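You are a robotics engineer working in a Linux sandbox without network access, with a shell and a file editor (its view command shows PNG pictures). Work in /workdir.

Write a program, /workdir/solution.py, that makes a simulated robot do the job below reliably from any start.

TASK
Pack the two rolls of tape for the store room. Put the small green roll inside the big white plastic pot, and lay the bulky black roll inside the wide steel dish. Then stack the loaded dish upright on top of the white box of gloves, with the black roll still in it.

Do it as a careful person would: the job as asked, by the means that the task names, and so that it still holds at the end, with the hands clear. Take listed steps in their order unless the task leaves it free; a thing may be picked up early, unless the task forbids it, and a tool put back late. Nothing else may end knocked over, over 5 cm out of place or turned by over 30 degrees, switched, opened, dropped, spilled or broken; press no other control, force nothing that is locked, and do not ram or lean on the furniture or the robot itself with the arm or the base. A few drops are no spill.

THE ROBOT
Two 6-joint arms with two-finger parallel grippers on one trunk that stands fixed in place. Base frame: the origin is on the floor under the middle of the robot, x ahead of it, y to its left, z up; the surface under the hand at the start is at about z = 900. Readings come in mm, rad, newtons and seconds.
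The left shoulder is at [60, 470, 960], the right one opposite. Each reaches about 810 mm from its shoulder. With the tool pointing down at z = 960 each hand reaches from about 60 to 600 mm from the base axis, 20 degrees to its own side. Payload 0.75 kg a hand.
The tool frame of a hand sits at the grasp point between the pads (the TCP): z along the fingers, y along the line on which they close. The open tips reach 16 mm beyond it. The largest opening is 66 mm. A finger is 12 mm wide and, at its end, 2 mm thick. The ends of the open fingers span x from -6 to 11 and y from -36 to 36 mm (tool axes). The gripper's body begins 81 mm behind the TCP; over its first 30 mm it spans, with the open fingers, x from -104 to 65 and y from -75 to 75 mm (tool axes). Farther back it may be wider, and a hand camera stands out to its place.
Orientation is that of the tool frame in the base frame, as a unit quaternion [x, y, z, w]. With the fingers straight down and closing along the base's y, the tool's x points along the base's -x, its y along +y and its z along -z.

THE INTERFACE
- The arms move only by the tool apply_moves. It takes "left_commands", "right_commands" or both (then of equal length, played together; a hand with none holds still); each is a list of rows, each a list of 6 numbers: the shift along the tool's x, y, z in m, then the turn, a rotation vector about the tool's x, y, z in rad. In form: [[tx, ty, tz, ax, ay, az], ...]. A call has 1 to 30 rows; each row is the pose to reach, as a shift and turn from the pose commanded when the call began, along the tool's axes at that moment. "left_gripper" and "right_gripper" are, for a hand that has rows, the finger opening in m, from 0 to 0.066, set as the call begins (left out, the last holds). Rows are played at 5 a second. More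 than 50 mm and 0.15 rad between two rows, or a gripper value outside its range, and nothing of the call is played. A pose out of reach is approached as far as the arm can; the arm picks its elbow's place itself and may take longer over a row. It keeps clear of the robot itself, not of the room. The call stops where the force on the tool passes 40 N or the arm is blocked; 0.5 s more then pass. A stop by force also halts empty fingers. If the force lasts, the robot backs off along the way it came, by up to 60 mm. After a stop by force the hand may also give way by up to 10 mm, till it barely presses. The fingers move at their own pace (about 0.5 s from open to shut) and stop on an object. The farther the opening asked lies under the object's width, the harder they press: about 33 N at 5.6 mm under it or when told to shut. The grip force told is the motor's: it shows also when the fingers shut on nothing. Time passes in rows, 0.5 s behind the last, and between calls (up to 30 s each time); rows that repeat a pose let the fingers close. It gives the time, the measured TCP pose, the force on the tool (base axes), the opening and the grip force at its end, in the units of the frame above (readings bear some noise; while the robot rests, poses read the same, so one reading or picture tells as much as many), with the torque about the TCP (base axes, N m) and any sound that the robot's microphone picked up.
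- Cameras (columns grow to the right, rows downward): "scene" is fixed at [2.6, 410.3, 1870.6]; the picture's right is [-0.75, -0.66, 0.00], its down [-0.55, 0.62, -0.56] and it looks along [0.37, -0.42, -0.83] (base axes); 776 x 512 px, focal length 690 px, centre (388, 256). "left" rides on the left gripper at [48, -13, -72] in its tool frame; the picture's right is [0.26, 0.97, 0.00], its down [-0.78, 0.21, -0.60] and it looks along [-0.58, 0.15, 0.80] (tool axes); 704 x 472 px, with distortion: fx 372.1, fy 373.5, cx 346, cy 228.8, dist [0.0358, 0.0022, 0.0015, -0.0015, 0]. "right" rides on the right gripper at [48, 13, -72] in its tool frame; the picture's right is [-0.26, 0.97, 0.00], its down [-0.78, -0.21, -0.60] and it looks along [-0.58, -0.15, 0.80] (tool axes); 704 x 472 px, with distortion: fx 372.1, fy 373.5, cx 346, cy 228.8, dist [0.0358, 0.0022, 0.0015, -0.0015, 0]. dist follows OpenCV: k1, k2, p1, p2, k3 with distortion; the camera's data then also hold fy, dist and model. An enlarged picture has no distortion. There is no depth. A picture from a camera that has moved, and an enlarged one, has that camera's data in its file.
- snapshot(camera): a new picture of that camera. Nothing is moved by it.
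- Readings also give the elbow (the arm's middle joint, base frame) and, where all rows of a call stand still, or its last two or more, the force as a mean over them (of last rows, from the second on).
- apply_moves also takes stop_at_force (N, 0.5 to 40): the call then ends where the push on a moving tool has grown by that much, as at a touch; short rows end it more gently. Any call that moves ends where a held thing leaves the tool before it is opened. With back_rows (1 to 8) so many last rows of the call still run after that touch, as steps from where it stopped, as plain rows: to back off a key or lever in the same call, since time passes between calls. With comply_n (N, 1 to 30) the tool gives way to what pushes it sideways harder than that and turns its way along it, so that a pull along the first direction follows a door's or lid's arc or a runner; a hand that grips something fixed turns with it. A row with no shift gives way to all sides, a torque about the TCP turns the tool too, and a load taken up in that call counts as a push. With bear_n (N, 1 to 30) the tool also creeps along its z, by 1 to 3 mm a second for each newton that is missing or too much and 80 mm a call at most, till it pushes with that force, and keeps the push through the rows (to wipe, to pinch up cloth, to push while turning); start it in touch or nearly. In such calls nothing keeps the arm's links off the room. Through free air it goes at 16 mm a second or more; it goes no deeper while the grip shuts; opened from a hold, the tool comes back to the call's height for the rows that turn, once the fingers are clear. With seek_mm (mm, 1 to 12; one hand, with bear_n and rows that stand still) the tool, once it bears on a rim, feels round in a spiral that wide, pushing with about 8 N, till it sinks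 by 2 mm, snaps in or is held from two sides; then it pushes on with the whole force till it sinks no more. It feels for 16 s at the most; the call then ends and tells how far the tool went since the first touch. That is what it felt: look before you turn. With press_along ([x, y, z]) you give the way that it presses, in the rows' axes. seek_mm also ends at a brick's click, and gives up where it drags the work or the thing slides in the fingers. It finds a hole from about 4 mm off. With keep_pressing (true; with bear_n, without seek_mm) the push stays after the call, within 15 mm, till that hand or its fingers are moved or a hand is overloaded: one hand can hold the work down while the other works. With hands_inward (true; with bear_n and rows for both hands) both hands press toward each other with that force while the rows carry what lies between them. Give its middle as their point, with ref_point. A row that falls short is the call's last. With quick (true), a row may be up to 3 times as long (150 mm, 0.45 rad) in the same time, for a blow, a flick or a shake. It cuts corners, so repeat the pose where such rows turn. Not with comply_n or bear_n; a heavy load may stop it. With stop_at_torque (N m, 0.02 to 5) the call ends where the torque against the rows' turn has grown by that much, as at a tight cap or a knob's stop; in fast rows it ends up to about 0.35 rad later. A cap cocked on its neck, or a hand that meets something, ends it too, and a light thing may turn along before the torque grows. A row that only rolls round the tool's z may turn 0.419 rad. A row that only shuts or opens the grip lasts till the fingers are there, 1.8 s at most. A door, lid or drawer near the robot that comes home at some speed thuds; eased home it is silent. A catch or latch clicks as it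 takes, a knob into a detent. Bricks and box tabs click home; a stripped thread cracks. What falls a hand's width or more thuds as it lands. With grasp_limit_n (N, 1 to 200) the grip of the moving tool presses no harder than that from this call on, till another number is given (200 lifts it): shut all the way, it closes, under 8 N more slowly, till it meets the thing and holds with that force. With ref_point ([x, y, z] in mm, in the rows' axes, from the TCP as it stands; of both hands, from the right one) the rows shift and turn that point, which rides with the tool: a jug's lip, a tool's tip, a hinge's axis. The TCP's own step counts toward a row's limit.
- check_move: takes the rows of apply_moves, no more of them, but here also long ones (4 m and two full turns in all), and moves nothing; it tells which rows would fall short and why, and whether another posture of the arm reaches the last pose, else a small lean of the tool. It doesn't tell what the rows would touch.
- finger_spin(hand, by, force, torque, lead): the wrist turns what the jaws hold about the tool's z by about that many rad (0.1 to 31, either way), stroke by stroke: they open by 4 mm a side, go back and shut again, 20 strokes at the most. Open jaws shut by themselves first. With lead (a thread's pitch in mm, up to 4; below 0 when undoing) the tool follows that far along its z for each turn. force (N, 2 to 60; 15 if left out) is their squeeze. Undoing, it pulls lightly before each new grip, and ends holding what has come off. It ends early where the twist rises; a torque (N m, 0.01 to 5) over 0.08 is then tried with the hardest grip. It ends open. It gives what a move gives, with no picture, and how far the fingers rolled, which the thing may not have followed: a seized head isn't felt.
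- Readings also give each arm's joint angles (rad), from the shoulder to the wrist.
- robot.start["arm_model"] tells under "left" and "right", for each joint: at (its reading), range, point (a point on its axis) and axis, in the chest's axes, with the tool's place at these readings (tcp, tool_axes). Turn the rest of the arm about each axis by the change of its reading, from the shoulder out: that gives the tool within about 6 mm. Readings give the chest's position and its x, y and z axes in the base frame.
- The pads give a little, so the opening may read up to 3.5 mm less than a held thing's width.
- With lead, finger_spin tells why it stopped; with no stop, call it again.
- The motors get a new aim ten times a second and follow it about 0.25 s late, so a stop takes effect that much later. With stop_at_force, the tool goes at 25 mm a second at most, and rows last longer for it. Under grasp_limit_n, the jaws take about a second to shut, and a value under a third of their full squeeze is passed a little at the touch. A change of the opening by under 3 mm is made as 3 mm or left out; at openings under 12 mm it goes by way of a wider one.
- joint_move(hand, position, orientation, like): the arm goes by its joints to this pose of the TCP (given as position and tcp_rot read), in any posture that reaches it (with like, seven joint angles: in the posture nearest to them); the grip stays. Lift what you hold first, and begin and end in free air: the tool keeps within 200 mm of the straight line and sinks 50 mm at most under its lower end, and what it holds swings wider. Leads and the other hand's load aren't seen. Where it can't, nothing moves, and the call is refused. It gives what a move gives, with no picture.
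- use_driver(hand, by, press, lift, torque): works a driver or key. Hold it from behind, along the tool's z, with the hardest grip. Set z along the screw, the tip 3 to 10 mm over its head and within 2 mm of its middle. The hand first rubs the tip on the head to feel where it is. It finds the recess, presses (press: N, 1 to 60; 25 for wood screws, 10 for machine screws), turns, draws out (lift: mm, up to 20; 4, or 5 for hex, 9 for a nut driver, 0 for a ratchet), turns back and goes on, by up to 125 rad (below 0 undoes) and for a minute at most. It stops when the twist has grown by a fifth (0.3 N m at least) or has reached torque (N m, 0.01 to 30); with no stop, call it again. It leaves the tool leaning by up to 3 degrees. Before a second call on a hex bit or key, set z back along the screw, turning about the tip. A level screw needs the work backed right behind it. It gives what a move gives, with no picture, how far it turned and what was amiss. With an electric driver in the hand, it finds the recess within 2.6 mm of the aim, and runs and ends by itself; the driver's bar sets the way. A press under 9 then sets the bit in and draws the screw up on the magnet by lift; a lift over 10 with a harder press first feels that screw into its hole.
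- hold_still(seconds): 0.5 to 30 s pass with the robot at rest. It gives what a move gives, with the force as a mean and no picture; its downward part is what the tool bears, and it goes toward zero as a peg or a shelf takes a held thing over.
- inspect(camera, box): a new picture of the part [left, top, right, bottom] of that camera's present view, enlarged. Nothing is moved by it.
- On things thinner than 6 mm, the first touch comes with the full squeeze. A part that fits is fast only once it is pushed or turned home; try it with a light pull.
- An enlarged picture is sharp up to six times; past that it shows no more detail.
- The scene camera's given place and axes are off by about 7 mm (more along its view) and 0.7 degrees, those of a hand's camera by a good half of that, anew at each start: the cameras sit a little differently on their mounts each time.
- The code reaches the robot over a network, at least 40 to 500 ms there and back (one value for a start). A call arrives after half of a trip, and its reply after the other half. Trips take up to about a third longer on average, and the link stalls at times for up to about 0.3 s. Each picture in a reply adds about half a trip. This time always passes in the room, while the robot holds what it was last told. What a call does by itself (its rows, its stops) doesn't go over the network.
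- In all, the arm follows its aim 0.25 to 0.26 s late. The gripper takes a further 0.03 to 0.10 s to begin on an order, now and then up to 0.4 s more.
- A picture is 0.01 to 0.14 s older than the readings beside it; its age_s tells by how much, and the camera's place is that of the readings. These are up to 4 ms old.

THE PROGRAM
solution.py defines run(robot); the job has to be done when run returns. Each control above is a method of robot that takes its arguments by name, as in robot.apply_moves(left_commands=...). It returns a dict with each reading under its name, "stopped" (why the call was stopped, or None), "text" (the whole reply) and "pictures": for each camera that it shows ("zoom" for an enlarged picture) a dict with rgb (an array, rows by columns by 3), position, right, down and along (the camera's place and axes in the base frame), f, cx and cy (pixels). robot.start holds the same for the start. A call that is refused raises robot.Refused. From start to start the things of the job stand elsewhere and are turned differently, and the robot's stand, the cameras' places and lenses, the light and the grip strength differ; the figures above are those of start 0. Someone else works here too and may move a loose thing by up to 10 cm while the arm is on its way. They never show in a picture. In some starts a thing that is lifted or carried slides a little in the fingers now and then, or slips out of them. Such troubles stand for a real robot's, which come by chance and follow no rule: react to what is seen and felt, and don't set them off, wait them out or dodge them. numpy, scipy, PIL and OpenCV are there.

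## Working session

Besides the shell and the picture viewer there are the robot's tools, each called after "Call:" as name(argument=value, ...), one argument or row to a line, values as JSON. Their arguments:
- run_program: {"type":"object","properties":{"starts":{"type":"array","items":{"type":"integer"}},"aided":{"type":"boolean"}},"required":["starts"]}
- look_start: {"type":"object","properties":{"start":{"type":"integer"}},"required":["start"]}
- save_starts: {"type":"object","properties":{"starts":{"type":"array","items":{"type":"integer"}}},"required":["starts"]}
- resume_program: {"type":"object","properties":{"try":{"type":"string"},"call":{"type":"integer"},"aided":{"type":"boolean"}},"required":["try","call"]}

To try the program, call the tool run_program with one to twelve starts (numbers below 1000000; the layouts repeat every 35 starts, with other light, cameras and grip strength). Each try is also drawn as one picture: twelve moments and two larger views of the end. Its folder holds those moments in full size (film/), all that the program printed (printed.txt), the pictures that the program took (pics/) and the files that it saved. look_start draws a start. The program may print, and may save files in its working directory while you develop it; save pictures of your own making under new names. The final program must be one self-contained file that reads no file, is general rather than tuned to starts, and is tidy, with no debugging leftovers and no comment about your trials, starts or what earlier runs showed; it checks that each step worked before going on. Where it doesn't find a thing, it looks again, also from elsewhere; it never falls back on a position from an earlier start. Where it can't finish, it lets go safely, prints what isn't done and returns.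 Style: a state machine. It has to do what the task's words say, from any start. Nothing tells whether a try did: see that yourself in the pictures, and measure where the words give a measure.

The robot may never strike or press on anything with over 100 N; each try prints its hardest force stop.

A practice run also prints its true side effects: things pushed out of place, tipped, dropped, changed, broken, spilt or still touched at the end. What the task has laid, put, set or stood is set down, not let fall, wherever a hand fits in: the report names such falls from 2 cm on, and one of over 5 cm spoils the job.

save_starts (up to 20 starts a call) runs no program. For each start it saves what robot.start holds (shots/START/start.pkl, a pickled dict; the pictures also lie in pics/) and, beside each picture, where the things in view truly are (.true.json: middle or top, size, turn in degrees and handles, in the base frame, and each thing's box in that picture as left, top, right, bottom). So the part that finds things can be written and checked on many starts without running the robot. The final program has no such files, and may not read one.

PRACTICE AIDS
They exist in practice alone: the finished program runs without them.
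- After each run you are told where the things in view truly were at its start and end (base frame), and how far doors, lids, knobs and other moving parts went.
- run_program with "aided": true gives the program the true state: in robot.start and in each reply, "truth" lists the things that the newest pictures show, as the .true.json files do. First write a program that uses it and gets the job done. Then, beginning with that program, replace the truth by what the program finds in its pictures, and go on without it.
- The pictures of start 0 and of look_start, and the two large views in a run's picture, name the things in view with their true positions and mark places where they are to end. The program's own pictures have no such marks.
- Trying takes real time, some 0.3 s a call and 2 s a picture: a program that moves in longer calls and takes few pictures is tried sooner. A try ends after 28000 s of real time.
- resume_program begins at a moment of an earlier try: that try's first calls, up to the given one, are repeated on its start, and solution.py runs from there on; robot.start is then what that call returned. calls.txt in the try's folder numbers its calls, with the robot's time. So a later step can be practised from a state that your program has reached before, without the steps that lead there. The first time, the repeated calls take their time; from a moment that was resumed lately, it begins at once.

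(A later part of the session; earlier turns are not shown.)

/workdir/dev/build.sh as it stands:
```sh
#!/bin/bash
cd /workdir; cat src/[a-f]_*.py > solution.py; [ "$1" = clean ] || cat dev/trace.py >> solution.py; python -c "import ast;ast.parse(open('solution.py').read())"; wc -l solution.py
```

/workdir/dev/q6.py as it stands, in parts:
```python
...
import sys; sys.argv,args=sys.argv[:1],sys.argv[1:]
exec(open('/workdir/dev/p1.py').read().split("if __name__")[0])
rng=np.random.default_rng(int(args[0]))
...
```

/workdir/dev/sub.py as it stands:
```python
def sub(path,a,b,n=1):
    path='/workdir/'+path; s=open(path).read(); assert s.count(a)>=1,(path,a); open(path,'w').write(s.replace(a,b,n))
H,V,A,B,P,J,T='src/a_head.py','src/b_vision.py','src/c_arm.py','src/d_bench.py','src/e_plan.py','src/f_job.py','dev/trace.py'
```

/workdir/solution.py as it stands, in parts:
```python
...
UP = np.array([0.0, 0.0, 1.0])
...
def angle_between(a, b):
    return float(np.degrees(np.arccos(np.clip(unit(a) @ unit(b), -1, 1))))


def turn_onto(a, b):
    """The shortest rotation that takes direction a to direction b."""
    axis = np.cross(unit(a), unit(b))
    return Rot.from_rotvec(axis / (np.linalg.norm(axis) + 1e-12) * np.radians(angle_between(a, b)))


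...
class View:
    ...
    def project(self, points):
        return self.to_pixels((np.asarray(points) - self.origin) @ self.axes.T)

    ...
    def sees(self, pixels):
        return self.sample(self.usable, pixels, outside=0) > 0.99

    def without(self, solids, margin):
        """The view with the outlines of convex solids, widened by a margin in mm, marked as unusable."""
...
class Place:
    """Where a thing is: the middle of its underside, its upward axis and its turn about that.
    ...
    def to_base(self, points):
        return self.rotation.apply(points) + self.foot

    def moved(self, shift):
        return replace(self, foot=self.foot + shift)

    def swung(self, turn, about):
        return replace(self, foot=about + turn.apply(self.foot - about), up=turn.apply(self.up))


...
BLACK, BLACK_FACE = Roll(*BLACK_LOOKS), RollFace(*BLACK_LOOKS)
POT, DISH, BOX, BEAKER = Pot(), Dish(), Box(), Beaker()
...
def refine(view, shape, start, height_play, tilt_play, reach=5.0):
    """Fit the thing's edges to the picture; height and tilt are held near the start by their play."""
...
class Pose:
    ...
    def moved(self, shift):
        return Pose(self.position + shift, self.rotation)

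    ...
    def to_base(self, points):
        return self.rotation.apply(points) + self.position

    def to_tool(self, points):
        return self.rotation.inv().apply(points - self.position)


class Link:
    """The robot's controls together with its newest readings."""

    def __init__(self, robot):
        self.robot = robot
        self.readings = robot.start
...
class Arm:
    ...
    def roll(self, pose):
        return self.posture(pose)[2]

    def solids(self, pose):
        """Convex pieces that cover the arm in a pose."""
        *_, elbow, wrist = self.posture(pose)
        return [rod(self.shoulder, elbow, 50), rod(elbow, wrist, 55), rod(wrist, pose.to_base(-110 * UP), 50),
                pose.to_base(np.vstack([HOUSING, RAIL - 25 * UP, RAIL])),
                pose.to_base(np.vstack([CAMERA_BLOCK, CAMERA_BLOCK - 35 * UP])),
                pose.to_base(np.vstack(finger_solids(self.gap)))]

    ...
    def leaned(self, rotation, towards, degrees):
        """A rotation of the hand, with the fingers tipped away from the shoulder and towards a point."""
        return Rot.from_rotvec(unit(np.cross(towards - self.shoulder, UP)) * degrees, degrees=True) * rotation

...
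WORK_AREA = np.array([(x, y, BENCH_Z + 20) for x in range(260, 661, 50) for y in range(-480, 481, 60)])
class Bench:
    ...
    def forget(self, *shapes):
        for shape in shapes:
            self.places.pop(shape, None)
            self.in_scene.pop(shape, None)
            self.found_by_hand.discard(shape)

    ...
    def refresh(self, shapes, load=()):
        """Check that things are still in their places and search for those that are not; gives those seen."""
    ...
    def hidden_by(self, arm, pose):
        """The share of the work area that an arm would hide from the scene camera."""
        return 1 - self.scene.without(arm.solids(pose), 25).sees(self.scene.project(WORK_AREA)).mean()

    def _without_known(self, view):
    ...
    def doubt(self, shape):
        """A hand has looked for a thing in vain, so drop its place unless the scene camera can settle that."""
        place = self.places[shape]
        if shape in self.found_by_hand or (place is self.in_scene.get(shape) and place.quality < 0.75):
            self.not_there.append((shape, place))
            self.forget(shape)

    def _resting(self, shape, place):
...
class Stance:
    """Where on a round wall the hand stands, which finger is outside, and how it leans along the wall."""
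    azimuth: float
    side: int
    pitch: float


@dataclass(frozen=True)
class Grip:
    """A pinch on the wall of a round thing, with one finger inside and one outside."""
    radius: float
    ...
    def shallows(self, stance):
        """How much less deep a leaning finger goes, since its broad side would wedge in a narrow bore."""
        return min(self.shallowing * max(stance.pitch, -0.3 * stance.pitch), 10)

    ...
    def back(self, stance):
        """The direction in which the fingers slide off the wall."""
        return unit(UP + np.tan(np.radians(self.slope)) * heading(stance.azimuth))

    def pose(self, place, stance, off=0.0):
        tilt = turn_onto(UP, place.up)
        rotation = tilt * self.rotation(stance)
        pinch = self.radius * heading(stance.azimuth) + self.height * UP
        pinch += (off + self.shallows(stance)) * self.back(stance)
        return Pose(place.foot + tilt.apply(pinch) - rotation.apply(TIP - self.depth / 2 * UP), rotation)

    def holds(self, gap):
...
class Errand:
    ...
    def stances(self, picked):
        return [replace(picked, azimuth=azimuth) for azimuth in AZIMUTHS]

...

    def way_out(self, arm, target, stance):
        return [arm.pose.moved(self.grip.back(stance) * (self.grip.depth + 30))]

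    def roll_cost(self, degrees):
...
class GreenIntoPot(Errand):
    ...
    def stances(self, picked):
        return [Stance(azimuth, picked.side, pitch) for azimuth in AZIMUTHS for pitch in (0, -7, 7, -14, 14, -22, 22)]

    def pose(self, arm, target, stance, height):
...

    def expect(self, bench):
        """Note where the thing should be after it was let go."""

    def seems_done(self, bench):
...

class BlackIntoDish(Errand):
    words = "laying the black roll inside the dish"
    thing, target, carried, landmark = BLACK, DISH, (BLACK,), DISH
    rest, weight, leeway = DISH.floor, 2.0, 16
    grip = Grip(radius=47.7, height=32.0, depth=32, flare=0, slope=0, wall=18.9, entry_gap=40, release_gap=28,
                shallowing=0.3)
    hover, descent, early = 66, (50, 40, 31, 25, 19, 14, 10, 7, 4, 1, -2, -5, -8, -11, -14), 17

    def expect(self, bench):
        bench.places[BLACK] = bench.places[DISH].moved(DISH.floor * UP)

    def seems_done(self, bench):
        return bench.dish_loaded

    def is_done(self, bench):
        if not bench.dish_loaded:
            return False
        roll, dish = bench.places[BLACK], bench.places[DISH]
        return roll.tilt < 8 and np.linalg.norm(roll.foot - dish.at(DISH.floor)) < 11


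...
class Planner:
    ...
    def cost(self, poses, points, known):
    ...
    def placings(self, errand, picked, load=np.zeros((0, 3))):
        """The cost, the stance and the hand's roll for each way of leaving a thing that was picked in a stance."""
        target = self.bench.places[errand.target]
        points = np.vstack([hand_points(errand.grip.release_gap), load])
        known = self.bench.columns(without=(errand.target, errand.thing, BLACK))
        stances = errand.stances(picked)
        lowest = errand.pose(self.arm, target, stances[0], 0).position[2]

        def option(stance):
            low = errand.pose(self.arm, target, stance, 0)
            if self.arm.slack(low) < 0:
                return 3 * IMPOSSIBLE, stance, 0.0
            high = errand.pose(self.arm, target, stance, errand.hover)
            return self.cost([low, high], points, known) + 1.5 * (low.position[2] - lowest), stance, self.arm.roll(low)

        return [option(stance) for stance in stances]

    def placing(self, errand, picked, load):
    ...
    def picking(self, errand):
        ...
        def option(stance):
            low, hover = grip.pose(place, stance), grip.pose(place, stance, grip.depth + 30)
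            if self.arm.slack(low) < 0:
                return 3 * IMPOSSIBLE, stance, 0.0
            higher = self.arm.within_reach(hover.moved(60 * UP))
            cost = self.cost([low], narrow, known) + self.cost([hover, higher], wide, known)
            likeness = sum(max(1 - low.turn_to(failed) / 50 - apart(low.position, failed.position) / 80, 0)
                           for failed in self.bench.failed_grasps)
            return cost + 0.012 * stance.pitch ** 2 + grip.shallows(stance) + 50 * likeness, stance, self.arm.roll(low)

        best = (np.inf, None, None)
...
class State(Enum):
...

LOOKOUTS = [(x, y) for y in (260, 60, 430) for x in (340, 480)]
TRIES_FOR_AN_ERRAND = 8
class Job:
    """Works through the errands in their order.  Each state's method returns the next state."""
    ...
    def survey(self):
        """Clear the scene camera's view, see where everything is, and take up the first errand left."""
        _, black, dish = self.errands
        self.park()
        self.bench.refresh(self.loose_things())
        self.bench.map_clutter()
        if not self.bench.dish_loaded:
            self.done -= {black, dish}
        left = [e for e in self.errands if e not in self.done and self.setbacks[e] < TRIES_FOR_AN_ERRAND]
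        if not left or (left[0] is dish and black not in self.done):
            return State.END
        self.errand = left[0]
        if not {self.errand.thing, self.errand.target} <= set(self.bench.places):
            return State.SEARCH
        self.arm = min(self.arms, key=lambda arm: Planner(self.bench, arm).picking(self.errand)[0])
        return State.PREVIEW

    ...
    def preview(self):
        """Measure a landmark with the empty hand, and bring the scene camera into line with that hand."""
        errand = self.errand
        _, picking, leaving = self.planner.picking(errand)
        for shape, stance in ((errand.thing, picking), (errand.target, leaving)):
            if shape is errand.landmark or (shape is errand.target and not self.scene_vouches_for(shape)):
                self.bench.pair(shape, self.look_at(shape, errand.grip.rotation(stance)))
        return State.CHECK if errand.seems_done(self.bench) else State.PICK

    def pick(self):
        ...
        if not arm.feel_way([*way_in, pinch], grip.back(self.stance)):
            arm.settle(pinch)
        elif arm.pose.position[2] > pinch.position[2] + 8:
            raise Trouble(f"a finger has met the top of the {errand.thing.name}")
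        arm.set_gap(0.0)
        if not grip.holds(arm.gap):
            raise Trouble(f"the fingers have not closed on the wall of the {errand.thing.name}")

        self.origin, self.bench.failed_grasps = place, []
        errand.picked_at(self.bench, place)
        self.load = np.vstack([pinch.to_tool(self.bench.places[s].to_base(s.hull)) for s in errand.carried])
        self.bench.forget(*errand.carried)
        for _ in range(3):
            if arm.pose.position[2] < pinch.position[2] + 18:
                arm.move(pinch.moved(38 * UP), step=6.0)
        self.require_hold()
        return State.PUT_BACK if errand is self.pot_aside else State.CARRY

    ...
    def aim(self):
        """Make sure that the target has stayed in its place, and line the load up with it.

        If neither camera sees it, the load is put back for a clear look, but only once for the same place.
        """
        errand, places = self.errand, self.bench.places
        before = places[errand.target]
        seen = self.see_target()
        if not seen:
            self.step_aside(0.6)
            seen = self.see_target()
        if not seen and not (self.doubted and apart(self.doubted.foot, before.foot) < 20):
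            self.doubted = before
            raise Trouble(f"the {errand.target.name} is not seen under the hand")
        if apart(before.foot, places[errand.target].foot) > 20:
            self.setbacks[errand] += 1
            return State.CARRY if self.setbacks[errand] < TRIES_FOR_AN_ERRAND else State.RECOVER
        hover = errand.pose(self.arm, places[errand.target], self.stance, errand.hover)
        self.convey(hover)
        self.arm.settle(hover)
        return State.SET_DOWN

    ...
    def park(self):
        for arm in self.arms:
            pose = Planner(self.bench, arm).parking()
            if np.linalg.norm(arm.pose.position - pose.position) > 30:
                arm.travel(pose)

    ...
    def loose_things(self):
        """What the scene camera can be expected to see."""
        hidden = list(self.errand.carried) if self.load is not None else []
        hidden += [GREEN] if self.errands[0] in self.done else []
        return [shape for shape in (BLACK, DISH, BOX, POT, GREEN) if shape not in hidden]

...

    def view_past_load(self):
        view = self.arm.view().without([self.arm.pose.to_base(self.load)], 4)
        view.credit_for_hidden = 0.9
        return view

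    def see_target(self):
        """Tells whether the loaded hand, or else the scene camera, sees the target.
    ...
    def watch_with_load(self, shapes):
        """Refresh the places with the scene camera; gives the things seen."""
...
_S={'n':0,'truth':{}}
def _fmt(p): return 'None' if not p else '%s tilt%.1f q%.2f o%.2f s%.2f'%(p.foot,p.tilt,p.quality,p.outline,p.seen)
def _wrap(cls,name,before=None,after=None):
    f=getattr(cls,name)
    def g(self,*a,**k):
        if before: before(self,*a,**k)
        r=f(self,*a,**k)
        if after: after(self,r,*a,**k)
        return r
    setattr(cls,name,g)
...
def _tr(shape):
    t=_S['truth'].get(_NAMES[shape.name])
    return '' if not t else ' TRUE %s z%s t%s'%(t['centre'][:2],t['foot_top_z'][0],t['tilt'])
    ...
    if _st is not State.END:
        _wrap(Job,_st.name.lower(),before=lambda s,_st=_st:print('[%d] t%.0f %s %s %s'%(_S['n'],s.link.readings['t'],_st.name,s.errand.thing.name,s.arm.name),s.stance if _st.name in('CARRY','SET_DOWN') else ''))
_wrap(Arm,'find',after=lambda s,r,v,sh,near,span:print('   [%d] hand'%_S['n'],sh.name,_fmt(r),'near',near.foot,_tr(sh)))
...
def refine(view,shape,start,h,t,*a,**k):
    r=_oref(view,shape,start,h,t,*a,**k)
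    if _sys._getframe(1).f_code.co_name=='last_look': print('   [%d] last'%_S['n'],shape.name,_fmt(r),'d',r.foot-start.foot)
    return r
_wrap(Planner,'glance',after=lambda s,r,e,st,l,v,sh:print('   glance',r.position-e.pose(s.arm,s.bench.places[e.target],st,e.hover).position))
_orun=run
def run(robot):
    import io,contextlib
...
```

View /workdir/view/a.png

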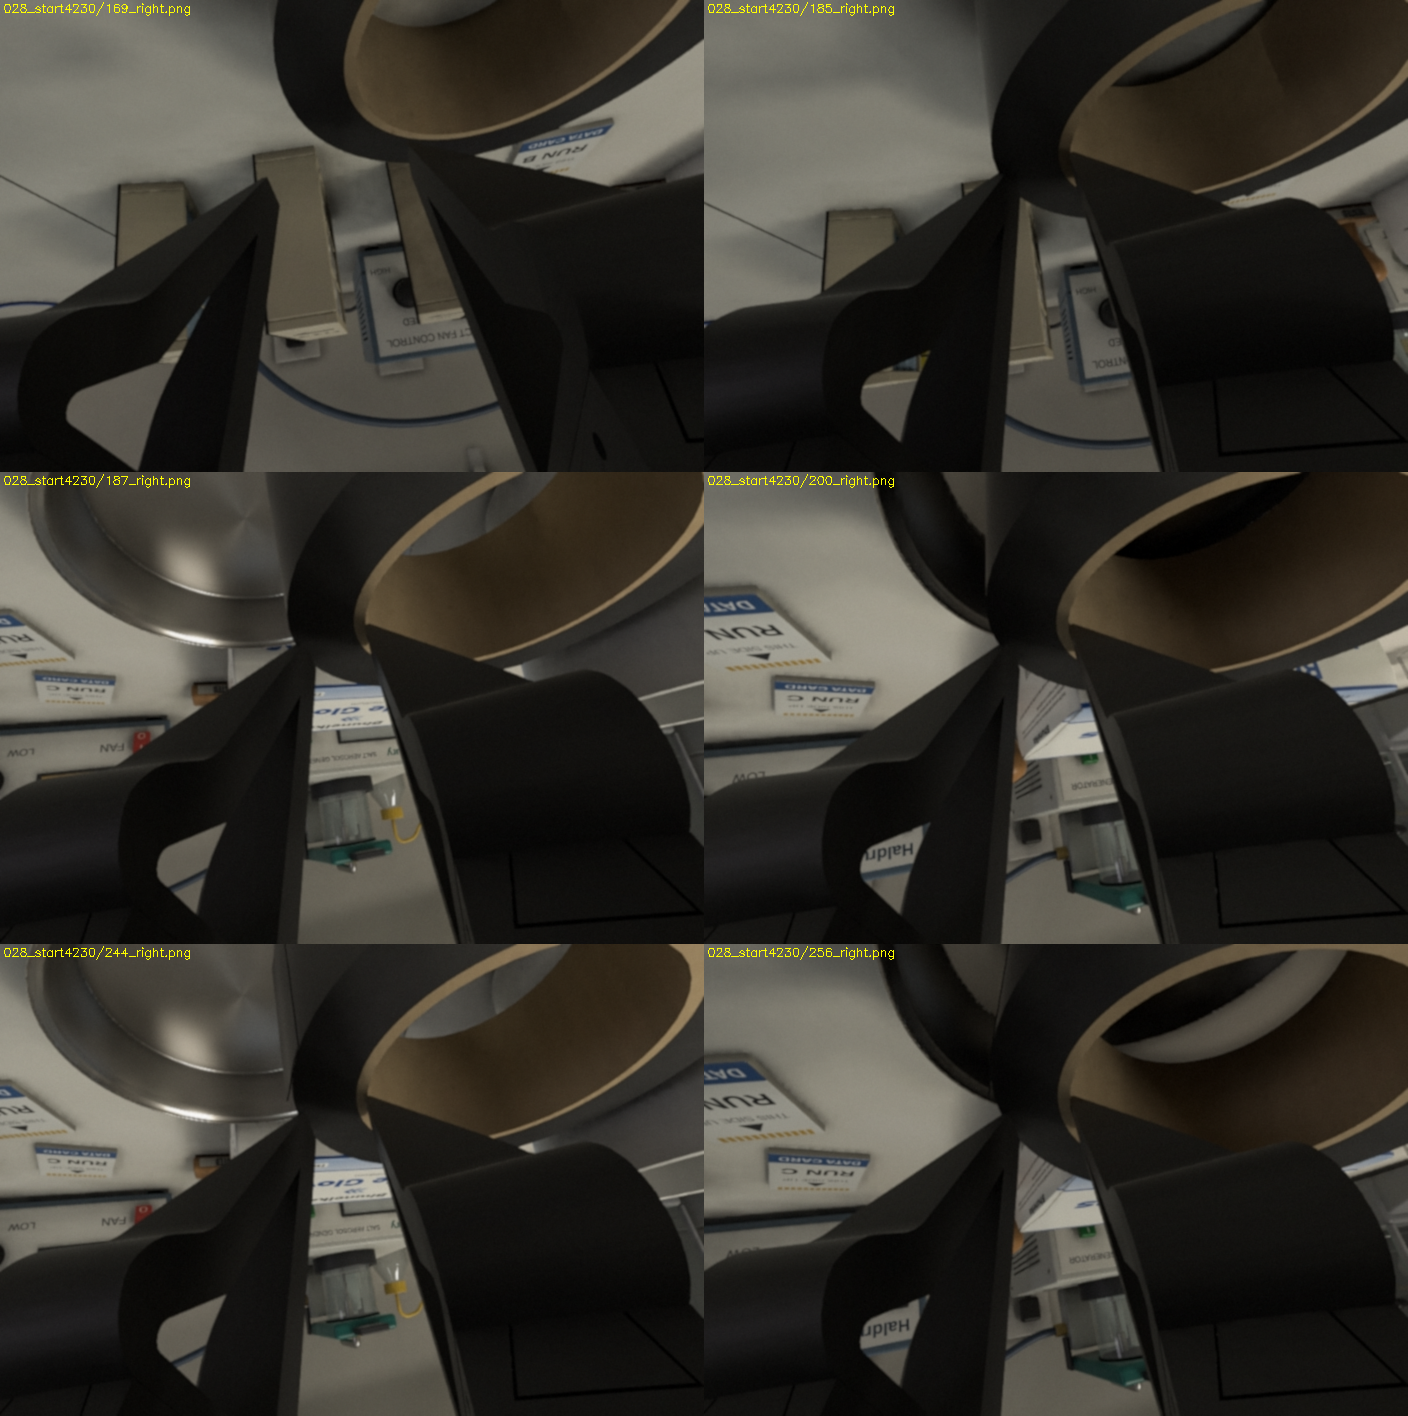

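```bash
cd /workdir && cp -r src dev/src_028 && python - <<'EOF'
import sys; sys.path.insert(0,'/workdir/dev')
from sub import *
# --- search
sub(J,'''LOOKOUTS = [(x, y) for y in (260, 60, 430) for x in (340, 480)]''',
'''LOOKOUTS = [(220, 330), (330, 330), (440, 330), (440, 150), (330, 150), (220, 150)]''')
sub(J,'''        _, black, dish = self.errands
        self.park()
''','''        _, black, dish = self.errands
        if not self.bench.first_seen:
            self.bench.refresh(self.loose_things())
        self.park()
''')
sub(B,'''        """The share of the work area that an arm would hide from the scene camera."""
        return 1 - self.scene.without(arm.solids(pose), 25).sees(self.scene.project(WORK_AREA)).mean()
''','''        """The share of the work area and of the known things that an arm would hide from the scene camera."""
        points = np.vstack([WORK_AREA, *(place.to_base(shape.hull) for shape, place in self.places.items())])
        return 1 - self.scene.without(arm.solids(pose), 25).sees(self.scene.project(points)).mean()
''')
sub(B,'''        """A hand has looked for a thing in vain, so drop its place unless the scene camera can settle that."""
        place = self.places[shape]
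        if shape in self.found_by_hand or (place is self.in_scene.get(shape) and place.quality < 0.75):
            self.not_there.append((shape, place))
            self.forget(shape)
''','''        """A hand has looked for a thing in vain, so drop its place, and distrust a weak fit there from now on."""
        place = self.places[shape]
        if place is self.in_scene.get(shape) and place.quality < 0.75:
            self.not_there.append((shape, place))
        self.forget(shape)
''')
# --- how the thing sits in the fingers
sub(A,'''        return self.rotation.inv().apply(points - self.position)
''','''        return self.rotation.inv().apply(points - self.position)

    def place_in_tool(self, place):
        return Place(self.to_tool(place.foot), self.rotation.inv().apply(place.up))

    def place_in_base(self, place):
        return Place(self.to_base(place.foot), self.rotation.apply(place.up))
''')
sub(P,'''    """Where on a round wall the hand stands, which finger is outside, and how it leans along the wall."""
    azimuth: float
    side: int
    pitch: float
''','''    """Where on a round wall the hand stands, which finger is outside, and how it leans along the wall.

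    Once the thing is held, its place in the tool frame tells how the hand has to stand.
    """
    azimuth: float
    side: int
    pitch: float
    held: Place = None
''')
sub(P,'''        tilt = turn_onto(UP, place.up)
        rotation = tilt * self.rotation(stance)
''','''        tilt = turn_onto(UP, place.up)
        rotation = tilt * self.rotation(stance)
        if stance.held:
            rotation = turn_onto(rotation.apply(stance.held.up), place.up) * rotation
            return Pose(place.foot - rotation.apply(stance.held.foot), rotation)
''')
sub(P,'''    def way_out(self, arm, target, stance):
        return [arm.pose.moved(self.grip.back(stance) * (self.grip.depth + 30))]
''','''    def drawback(self, arm, target, stance):
        return 0.0

    def way_out(self, arm, target, stance):
        return [arm.pose.moved(self.grip.back(stance) * (self.grip.depth + 30))]
''')
sub(P,'''        return [Stance(azimuth, picked.side, pitch) for azimuth in AZIMUTHS for pitch in (0, -7, 7, -14, 14, -22, 22)]
''','''        return [replace(picked, azimuth=azimuth, pitch=pitch)
                for azimuth in AZIMUTHS for pitch in (0, -7, 7, -14, 14, -22, 22)]
''')
sub(P,'''    def way_out(self, arm, target, stance):
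        return [self.pose(arm, target, stance, height) for height in (20, 50, 85, self.hover)]
''','''    def drawback(self, arm, target, stance):
        """A leaning hand cannot go as deep as an upright one."""
        return 1.5 * (self.pose(arm, target, stance, 0).position[2] - target.foot[2] - 60.5)

    def way_out(self, arm, target, stance):
        return [self.pose(arm, target, stance, height) for height in (20, 50, 85, self.hover)]
''')
sub(P,'''class BlackIntoDish(Errand):
    words =''','''class BlackIntoDish(Errand):
    """Towards the end of the arm's reach the roll is tipped a little, and lands on its near edge."""
    words =''')
sub(P,'''    def expect(self, bench):
        bench.places[BLACK] = bench.places[DISH].moved(DISH.floor * UP)
''','''    def _tip(self, arm, target, stance, height):
        slack = arm.slack(super().pose(arm, target, stance, max(height, 10)), most_roll=np.inf)
        return np.clip((19 - slack) / 1.3, 0, 20)

    def pose(self, arm, target, stance, height):
        tip = self._tip(arm, target, stance, height)
        foot = target.foot + (self.rest + height + BLACK.radius * np.sin(np.radians(tip))) * UP
        return self.grip.pose(Place(foot, arm.leaned(Rot.identity(), foot, tip).apply(UP)), stance)

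    def drawback(self, arm, target, stance):
        return 0.12 * self._tip(arm, target, stance, 0) ** 2

    def expect(self, bench):
        bench.places[BLACK] = bench.places[DISH].moved(DISH.floor * UP)
''')
sub(P,'''        stances = errand.stances(picked)
        lowest = errand.pose(self.arm, target, stances[0], 0).position[2]
''','')
sub(P,'''            return self.cost([low, high], points, known) + 1.5 * (low.position[2] - lowest), stance, self.arm.roll(low)

        return [option(stance) for stance in stances]
''','''            cost = self.cost([low, high], points, known) + errand.drawback(self.arm, target, stance)
            return cost, stance, self.arm.roll(low)

        return [option(stance) for stance in errand.stances(picked)]
''')
sub(P,'''            return cost + 0.012 * stance.pitch ** 2 + grip.shallows(stance) + 50 * likeness, stance, self.arm.roll(low)
''','''            cost += 0.012 * stance.pitch ** 2 + 2 * grip.shallows(stance) + 50 * likeness
            return cost, stance, self.arm.roll(low)
''')
sub(J,'''        self.origin, self.bench.failed_grasps = place, []
''','''        self.origin, self.bench.failed_grasps = place, []
        self.stance = replace(self.stance, held=pinch.place_in_tool(place))
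''')
sub(J,'''        errand = self.errand
        self.watch_with_load(self.loose_things())
''','''        errand = self.errand
        self.see_hold()
        self.watch_with_load(self.loose_things())
''')
sub(J,'''        before = places[errand.target]
        seen = self.see_target()
''','''        before = places[errand.target]
        self.see_hold()
        seen = self.see_target()
''')
sub(J,'''    def view_past_load(self):
''','''    def see_hold(self):
        """The black roll may turn or slide in the fingers, so see how it sits there now."""
        if self.errand.thing is not BLACK:
            return
        pose, view = self.arm.pose, self.arm.view()
        before, hinge = pose.place_in_base(self.stance.held), pose.rotation.apply([0.0, 1.0, 0.0])
        guesses = [before.swung(Rot.from_rotvec(turn * hinge, degrees=True), pose.position).moved(-sag * before.up)
                   for turn in (0, -8, 8, -16, 16, -24, 24) for sag in (0, 7)]
        fit = max((refine(view, BLACK_FACE, guess, 8.0, 10.0) for guess in guesses), key=lambda fit: fit.outline)
        changed = angle_between(fit.up, before.up) > 4 or np.linalg.norm(fit.foot - before.foot) > 4
        if changed and fit.outline > 0.8 and fit.seen > 0.25:
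            self.stance = replace(self.stance, held=pose.place_in_tool(fit))
            self.load = self.stance.held.to_base(BLACK.hull)

    def view_past_load(self):
''')
sub(T,'''s.stance if _st.name in('CARRY','SET_DOWN') else ''))''','''replace(s.stance,held=None) if _st.name in('CARRY','SET_DOWN') else ''))
Stance.__repr__=lambda s:'Stance(azimuth=%d, side=%d, pitch=%d)'%(s.azimuth,s.side,s.pitch)''')
sub(T,'''    if _sys._getframe(1).f_code.co_name=='last_look':''','''    if (h,t)==(8.0,10.0): _S.setdefault('hf',[]).append(r)
    if _sys._getframe(1).f_code.co_name=='last_look':''')
sub(T,'''_orun=run
''','''_osh=Job.see_hold
def _sh(self):
    b=self.arm.pose.place_in_base(self.stance.held); o=self.stance.held; _S['hf']=[]; _osh(self)
    if _S['hf']:
        f=max(_S['hf'],key=lambda f:f.outline)
        print('   [%d] held'%_S['n'],_fmt(f),'turn %.1f'%angle_between(f.up,b.up),'d',f.foot-b.foot,'USED' if o is not self.stance.held else '',_tr(BLACK))
Job.see_hold=_sh
_wrap(Job,'set_down',before=lambda s:print('   tip %.1f %.1f'%tuple(s.errand._tip(s.arm,s.bench.places[DISH],s.stance,h) for h in (66,0))) if s.errand.thing is BLACK else None)
_orun=run
''')
EOF
cat > dev/inj_black.py <<'EOF'

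_oi=Job.__init__
def _init(self,robot):
    _oi(self,robot); self.done.add(self.errands[0])
Job.__init__=_init
_oc=Job.check
def _chk(self):
    r=_oc(self); return State.FINISH if r is State.SURVEY else r
Job.check=_chk
EOF
dev/build.sh; cat dev/inj_black.py >> solution.py
```

```text
2029 solution.py
```

Call:
run_program(
  starts=[4230,4208,60,57,3035,12],
  aided=true,
)

```text
start 4230: the program ran to its end; ended at 316 s after 133 calls; force stops 0; side effects: none; picture: runs/029_start4230/film.png
truly, at the start (base frame, mm): insulating tape middle [388.0, 360.0, 909.0], turned 19.0 degrees; waste water pot middle [348.0, 199.0, 965.0], turned -126.0 degrees; duct tape middle [384.0, -182.0, 924.0], turned 131.0 degrees; parts dish top [390.0, 20.0, 914.0], turned -90.0 degrees; steel parts dish middle [390.0, 20.0, 921.0], turned -90.0 degrees; box of nitrile gloves middle [540.0, 120.0, 933.0], turned -90.0 degrees; coarse filter middle [565.0, -405.0, 950.0], turned -99.0 degrees; absolute filter middle [545.0, -310.0, 950.0], turned -86.0 degrees; clogged filter middle [570.0, -220.0, 950.0], turned -77.0 degrees
truly, at the end (base frame, mm): insulating tape middle [388.0, 360.0, 909.0], turned 19.0 degrees; waste water pot middle [348.0, 199.0, 965.0], turned -126.0 degrees; duct tape middle [384.0, -182.0, 924.0], turned 131.0 degrees; steel parts dish middle [390.0, 20.0, 921.0], turned -90.0 degrees; box of nitrile gloves middle [540.0, 120.0, 933.0], turned -90.0 degrees; beaker middle [550.0, 450.0, 947.0], turned -90.0 degrees; coarse filter middle [565.0, -405.0, 950.0], turned -99.0 degrees; absolute filter middle [545.0, -310.0, 950.0], turned -86.0 degrees; salt pot middle [570.0, 560.0, 930.0], turned -90.0 degrees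; weighing dish middle [530.0, 665.0, 912.0], turned -90.0 degrees; clogged filter middle [570.0, -220.0, 950.0], turned -77.0 degrees; flask of salt water middle [690.0, 440.0, 972.0], turned -90.0 degrees
truly, parts that move: cleaner spray trigger turns from 0 (shut) to 20 (open) degrees: -0 at the start, -0 to -0 on the way, -0 at the end; generator head turns from 0 (shut) to 100 (open) degrees: -0 at the start, -0 to -0 on the way, -0 at the end; generator switch turns from -12 (shut) to 12 (open) degrees: -12 at the start, -12 to -12 on the way, -12 at the end; fan switch turns from -12 (shut) to 12 (open) degrees: -12 at the start, -12 to -12 on the way, -12 at the end; fan speed dial turns from -120 (shut) to 120 (open) degrees: -120 at the start, -120 to -120 on the way, -120 at the end; top drawer slides from 0 (shut) to 475 (open) mm: 0 at the start, 0 to 0 on the way, 0 at the end
While laying the black roll inside the dish: the right hand does not see the dish where it was.
While laying the black roll inside the dish: the right hand does not see the dish where it was.
While laying the black roll inside the dish: the dish is no longer where it was.
While laying the black roll inside the dish: the right hand does not see the dish where it was.
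Not done: laying the black roll inside the dish; stacking the loaded dish on the box of gloves.

start 4208: the program ran to its end; ended at 123 s after 65 calls; force stops 0; side effects: none; picture: runs/029_start4208/film.png
truly, at the start (base frame, mm): insulating tape middle [613.0, 255.0, 909.0], turned 115.0 degrees; waste water pot middle [391.0, 271.0, 965.0], turned 44.0 degrees; duct tape middle [377.0, -301.0, 924.0], turned -14.0 degrees; parts dish top [416.0, 56.0, 914.0], turned 176.0 degrees; steel parts dish middle [416.0, 56.0, 921.0], turned 176.0 degrees; box of nitrile gloves middle [640.0, 70.0, 933.0], turned -90.0 degrees; absolute filter middle [645.0, -360.0, 950.0], turned -86.0 degrees; coarse filter middle [665.0, -455.0, 950.0], turned -99.0 degrees
truly, at the end (base frame, mm): insulating tape middle [613.0, 255.0, 909.0], turned 115.0 degrees; waste water pot middle [391.0, 271.0, 965.0], turned 44.0 degrees; duct tape middle [416.0, 53.0, 938.0], turned 14.0 degrees; parts dish top [416.0, 56.0, 914.0], turned 176.0 degrees; steel parts dish middle [416.0, 56.0, 921.0], turned 176.0 degrees; box of nitrile gloves middle [640.0, 70.0, 933.0], turned -90.0 degrees; beaker middle [650.0, 400.0, 947.0], turned -90.0 degrees; weighing dish middle [630.0, 615.0, 912.0], turned -90.0 degrees; salt pot middle [670.0, 510.0, 930.0], turned -90.0 degrees
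truly, parts that move: top drawer slides from 0 (shut) to 475 (open) mm: 0 at the start, 0 to 0 on the way, 0 at the end; fan speed dial turns from -120 (shut) to 120 (open) degrees: -120 at the start, -120 to -120 on the way, -120 at the end; second drawer slides from 0 (shut) to 475 (open) mm: 0 at the start, 0 to 0 on the way, 0 at the end; generator switch turns from -12 (shut) to 12 (open) degrees: -12 at the start, -12 to -12 on the way, -12 at the end; fan switch turns from -12 (shut) to 12 (open) degrees: -12 at the start, -12 to -12 on the way, -12 at the end; generator head turns from 0 (shut) to 100 (open) degrees: -0 at the start, -0 to -0 on the way, -0 at the end
Not done: stacking the loaded dish on the box of gloves.

start 60: the program ran to its end; ended at 90 s after 62 calls; force stops 0; side effects: none; picture: runs/029_start60/film.png
truly, at the start (base frame, mm): insulating tape middle [642.0, 291.0, 909.0], turned -143.0 degrees; waste water pot middle [417.0, 314.0, 965.0], turned 105.0 degrees; duct tape middle [418.0, -268.0, 924.0], turned -52.0 degrees; parts dish top [372.0, 46.0, 914.0], turned 105.0 degrees; steel parts dish middle [372.0, 46.0, 921.0], turned 105.0 degrees; box of nitrile gloves middle [581.0, 112.0, 933.0], turned -96.0 degrees; coarse filter middle [615.0, -405.0, 950.0], turned -99.0 degrees; absolute filter middle [595.0, -310.0, 950.0], turned -86.0 degrees
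truly, at the end (base frame, mm): insulating tape middle [642.0, 291.0, 909.0], turned -143.0 degrees; waste water pot middle [417.0, 314.0, 965.0], turned 105.0 degrees; duct tape middle [374.0, 43.0, 938.0], turned -20.0 degrees; parts dish top [372.0, 46.0, 914.0], turned 105.0 degrees; steel parts dish middle [372.0, 46.0, 921.0], turned 105.0 degrees; box of nitrile gloves middle [581.0, 112.0, 933.0], turned -96.0 degrees; beaker middle [600.0, 450.0, 947.0], turned -90.0 degrees; coarse filter middle [615.0, -405.0, 950.0], turned -99.0 degrees; absolute filter middle [595.0, -310.0, 950.0], turned -86.0 degrees; salt pot middle [620.0, 560.0, 930.0], turned -90.0 degrees; weighing dish middle [580.0, 665.0, 912.0], turned -90.0 degrees
truly, parts that move: top drawer slides from 0 (shut) to 475 (open) mm: 0 at the start, 0 to 0 on the way, 0 at the end; generator switch turns from -12 (shut) to 12 (open) degrees: -12 at the start, -12 to -12 on the way, -12 at the end; fan speed dial turns from -120 (shut) to 120 (open) degrees: -120 at the start, -120 to -120 on the way, -120 at the end; second drawer slides from 0 (shut) to 475 (open) mm: 0 at the start, 0 to 0 on the way, 0 at the end; fan switch turns from -12 (shut) to 12 (open) degrees: -12 at the start, -12 to -12 on the way, -12 at the end
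Not done: stacking the loaded dish on the box of gloves.

start 57: the program ran to its end; ended at 109 s after 66 calls; force stops 0; side effects: none; picture: runs/029_start57/film.png
truly, at the start (base frame, mm): insulating tape middle [549.0, 310.0, 909.0], turned -9.0 degrees; waste water pot middle [417.0, 169.0, 965.0], turned 167.0 degrees; duct tape middle [438.0, -355.0, 924.0], turned 17.0 degrees; parts dish top [406.0, -19.0, 914.0], turned 111.0 degrees; steel parts dish middle [406.0, -19.0, 921.0], turned 111.0 degrees; box of nitrile gloves middle [590.0, 70.0, 933.0], turned -90.0 degrees; beaker middle [600.0, 400.0, 947.0], turned -90.0 degrees; absolute filter middle [595.0, -360.0, 950.0], turned -86.0 degrees; coarse filter middle [615.0, -455.0, 950.0], turned -99.0 degrees; salt pot middle [620.0, 510.0, 930.0], turned -90.0 degrees; weighing dish middle [580.0, 615.0, 912.0], turned -90.0 degrees; clogged filter middle [620.0, -270.0, 950.0], turned -77.0 degrees
truly, at the end (base frame, mm): insulating tape middle [549.0, 310.0, 909.0], turned -9.0 degrees; waste water pot middle [417.0, 169.0, 965.0], turned 167.0 degrees; duct tape middle [403.0, -23.0, 938.0], turned 46.0 degrees; parts dish top [404.0, -21.0, 914.0], turned 111.0 degrees; steel parts dish middle [404.0, -21.0, 921.0], turned 111.0 degrees; box of nitrile gloves middle [590.0, 70.0, 933.0], turned -90.0 degrees; coarse filter middle [615.0, -455.0, 950.0], turned -99.0 degrees; absolute filter middle [595.0, -360.0, 950.0], turned -86.0 degrees; spare jar middle [480.0, 850.0, 939.0], turned -90.0 degrees; weighing dish middle [580.0, 615.0, 912.0], turned -90.0 degrees; clogged filter middle [620.0, -270.0, 950.0], turned -77.0 degrees
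truly, parts that move: top drawer slides from 0 (shut) to 475 (open) mm: 0 at the start, 0 to 0 on the way, 0 at the end; fan speed dial turns from -120 (shut) to 120 (open) degrees: -120 at the start, -120 to -120 on the way, -120 at the end; fan switch turns from -12 (shut) to 12 (open) degrees: -12 at the start, -12 to -12 on the way, -12 at the end; generator switch turns from -12 (shut) to 12 (open) degrees: -12 at the start, -12 to -12 on the way, -12 at the end; second drawer slides from 0 (shut) to 475 (open) mm: 0 at the start, 0 to 0 on the way, 0 at the end
Not done: stacking the loaded dish on the box of gloves.

start 3035: the program ran to its end; ended at 107 s after 66 calls; force stops 0; side effects: none; picture: runs/029_start3035/film.png
truly, at the start (base frame, mm): insulating tape middle [642.0, 291.0, 909.0], turned -143.0 degrees; waste water pot middle [417.0, 314.0, 965.0], turned 105.0 degrees; duct tape middle [418.0, -268.0, 924.0], turned -52.0 degrees; parts dish top [372.0, 46.0, 914.0], turned 105.0 degrees; steel parts dish middle [372.0, 46.0, 921.0], turned 105.0 degrees; box of nitrile gloves middle [581.0, 112.0, 933.0], turned -96.0 degrees; beaker middle [600.0, 450.0, 947.0], turned -90.0 degrees; coarse filter middle [615.0, -405.0, 950.0], turned -99.0 degrees; absolute filter middle [595.0, -310.0, 950.0], turned -86.0 degrees; salt pot middle [620.0, 560.0, 930.0], turned -90.0 degrees; weighing dish middle [580.0, 665.0, 912.0], turned -90.0 degrees
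truly, at the end (base frame, mm): insulating tape middle [642.0, 291.0, 909.0], turned -143.0 degrees; waste water pot middle [417.0, 314.0, 965.0], turned 105.0 degrees; duct tape middle [377.0, 46.0, 938.0], turned -30.0 degrees; parts dish top [372.0, 46.0, 914.0], turned 104.0 degrees; steel parts dish middle [372.0, 46.0, 921.0], turned 104.0 degrees; box of nitrile gloves middle [581.0, 112.0, 933.0], turned -96.0 degrees; coarse filter middle [615.0, -405.0, 950.0], turned -99.0 degrees; absolute filter middle [595.0, -310.0, 950.0], turned -86.0 degrees; weighing dish middle [580.0, 665.0, 912.0], turned -90.0 degrees; spare jar middle [480.0, 900.0, 939.0], turned -90.0 degrees
truly, parts that move: top drawer slides from 0 (shut) to 475 (open) mm: 0 at the start, 0 to 0 on the way, 0 at the end; generator switch turns from -12 (shut) to 12 (open) degrees: -12 at the start, -12 to -12 on the way, -12 at the end; fan switch turns from -12 (shut) to 12 (open) degrees: -12 at the start, -12 to -12 on the way, -12 at the end; fan speed dial turns from -120 (shut) to 120 (open) degrees: -120 at the start, -120 to -120 on the way, -120 at the end; second drawer slides from 0 (shut) to 475 (open) mm: 0 at the start, 0 to 0 on the way, 0 at the end
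Not done: stacking the loaded dish on the box of gloves.

start 12: the program ran to its end; ended at 101 s after 76 calls; force stops 0; side effects: none; picture: runs/029_start12/film.png
truly, at the start (base frame, mm): insulating tape middle [532.0, 198.0, 909.0], turned 94.0 degrees; waste water pot middle [354.0, 190.0, 965.0], turned -149.0 degrees; duct tape middle [402.0, -264.0, 924.0], turned -85.0 degrees; parts dish top [405.0, -67.0, 914.0], turned -166.0 degrees; steel parts dish middle [405.0, -67.0, 921.0], turned -166.0 degrees; box of nitrile gloves middle [590.0, 20.0, 933.0], turned -90.0 degrees; absolute filter middle [595.0, -410.0, 950.0], turned -86.0 degrees; coarse filter middle [615.0, -505.0, 950.0], turned -99.0 degrees; weighing dish middle [580.0, 565.0, 912.0], turned -90.0 degrees; beaker middle [600.0, 350.0, 947.0], turned -90.0 degrees; salt pot middle [620.0, 460.0, 930.0], turned -90.0 degrees; clogged filter middle [620.0, -320.0, 950.0], turned -77.0 degrees; spare jar middle [480.0, 800.0, 939.0], turned -90.0 degrees
truly, at the end (base frame, mm): insulating tape middle [532.0, 198.0, 909.0], turned 94.0 degrees; waste water pot middle [354.0, 190.0, 965.0], turned -149.0 degrees; duct tape middle [404.0, -67.0, 938.0], turned -65.0 degrees; parts dish top [404.0, -68.0, 914.0], turned -166.0 degrees; steel parts dish middle [404.0, -68.0, 921.0], turned -166.0 degrees; box of nitrile gloves middle [590.0, 20.0, 933.0], turned -90.0 degrees; absolute filter middle [595.0, -410.0, 950.0], turned -86.0 degrees; coarse filter middle [615.0, -505.0, 950.0], turned -99.0 degrees; spare jar middle [480.0, 800.0, 939.0], turned -90.0 degrees; clogged filter middle [620.0, -320.0, 950.0], turned -77.0 degrees; weighing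 dish middle [580.0, 565.0, 912.0], turned -90.0 degrees; ink pad middle [400.0, 950.0, 908.0], turned -90.0 degrees; memory card middle [580.0, -230.0, 902.0], turned -78.0 degrees
truly, parts that move: top drawer slides from 0 (shut) to 475 (open) mm: 0 at the start, 0 to 0 on the way, 0 at the end; generator switch turns from -12 (shut) to 12 (open) degrees: -12 at the start, -12 to -12 on the way, -12 at the end; fan speed dial turns from -120 (shut) to 120 (open) degrees: -120 at the start, -120 to -120 on the way, -120 at the end; fan switch turns from -12 (shut) to 12 (open) degrees: -12 at the start, -12 to -12 on the way, -12 at the end; second drawer slides from 0 (shut) to 475 (open) mm: 0 at the start, 0 to 0 on the way, 0 at the end
Not done: stacking the loaded dish on the box of gloves.
```

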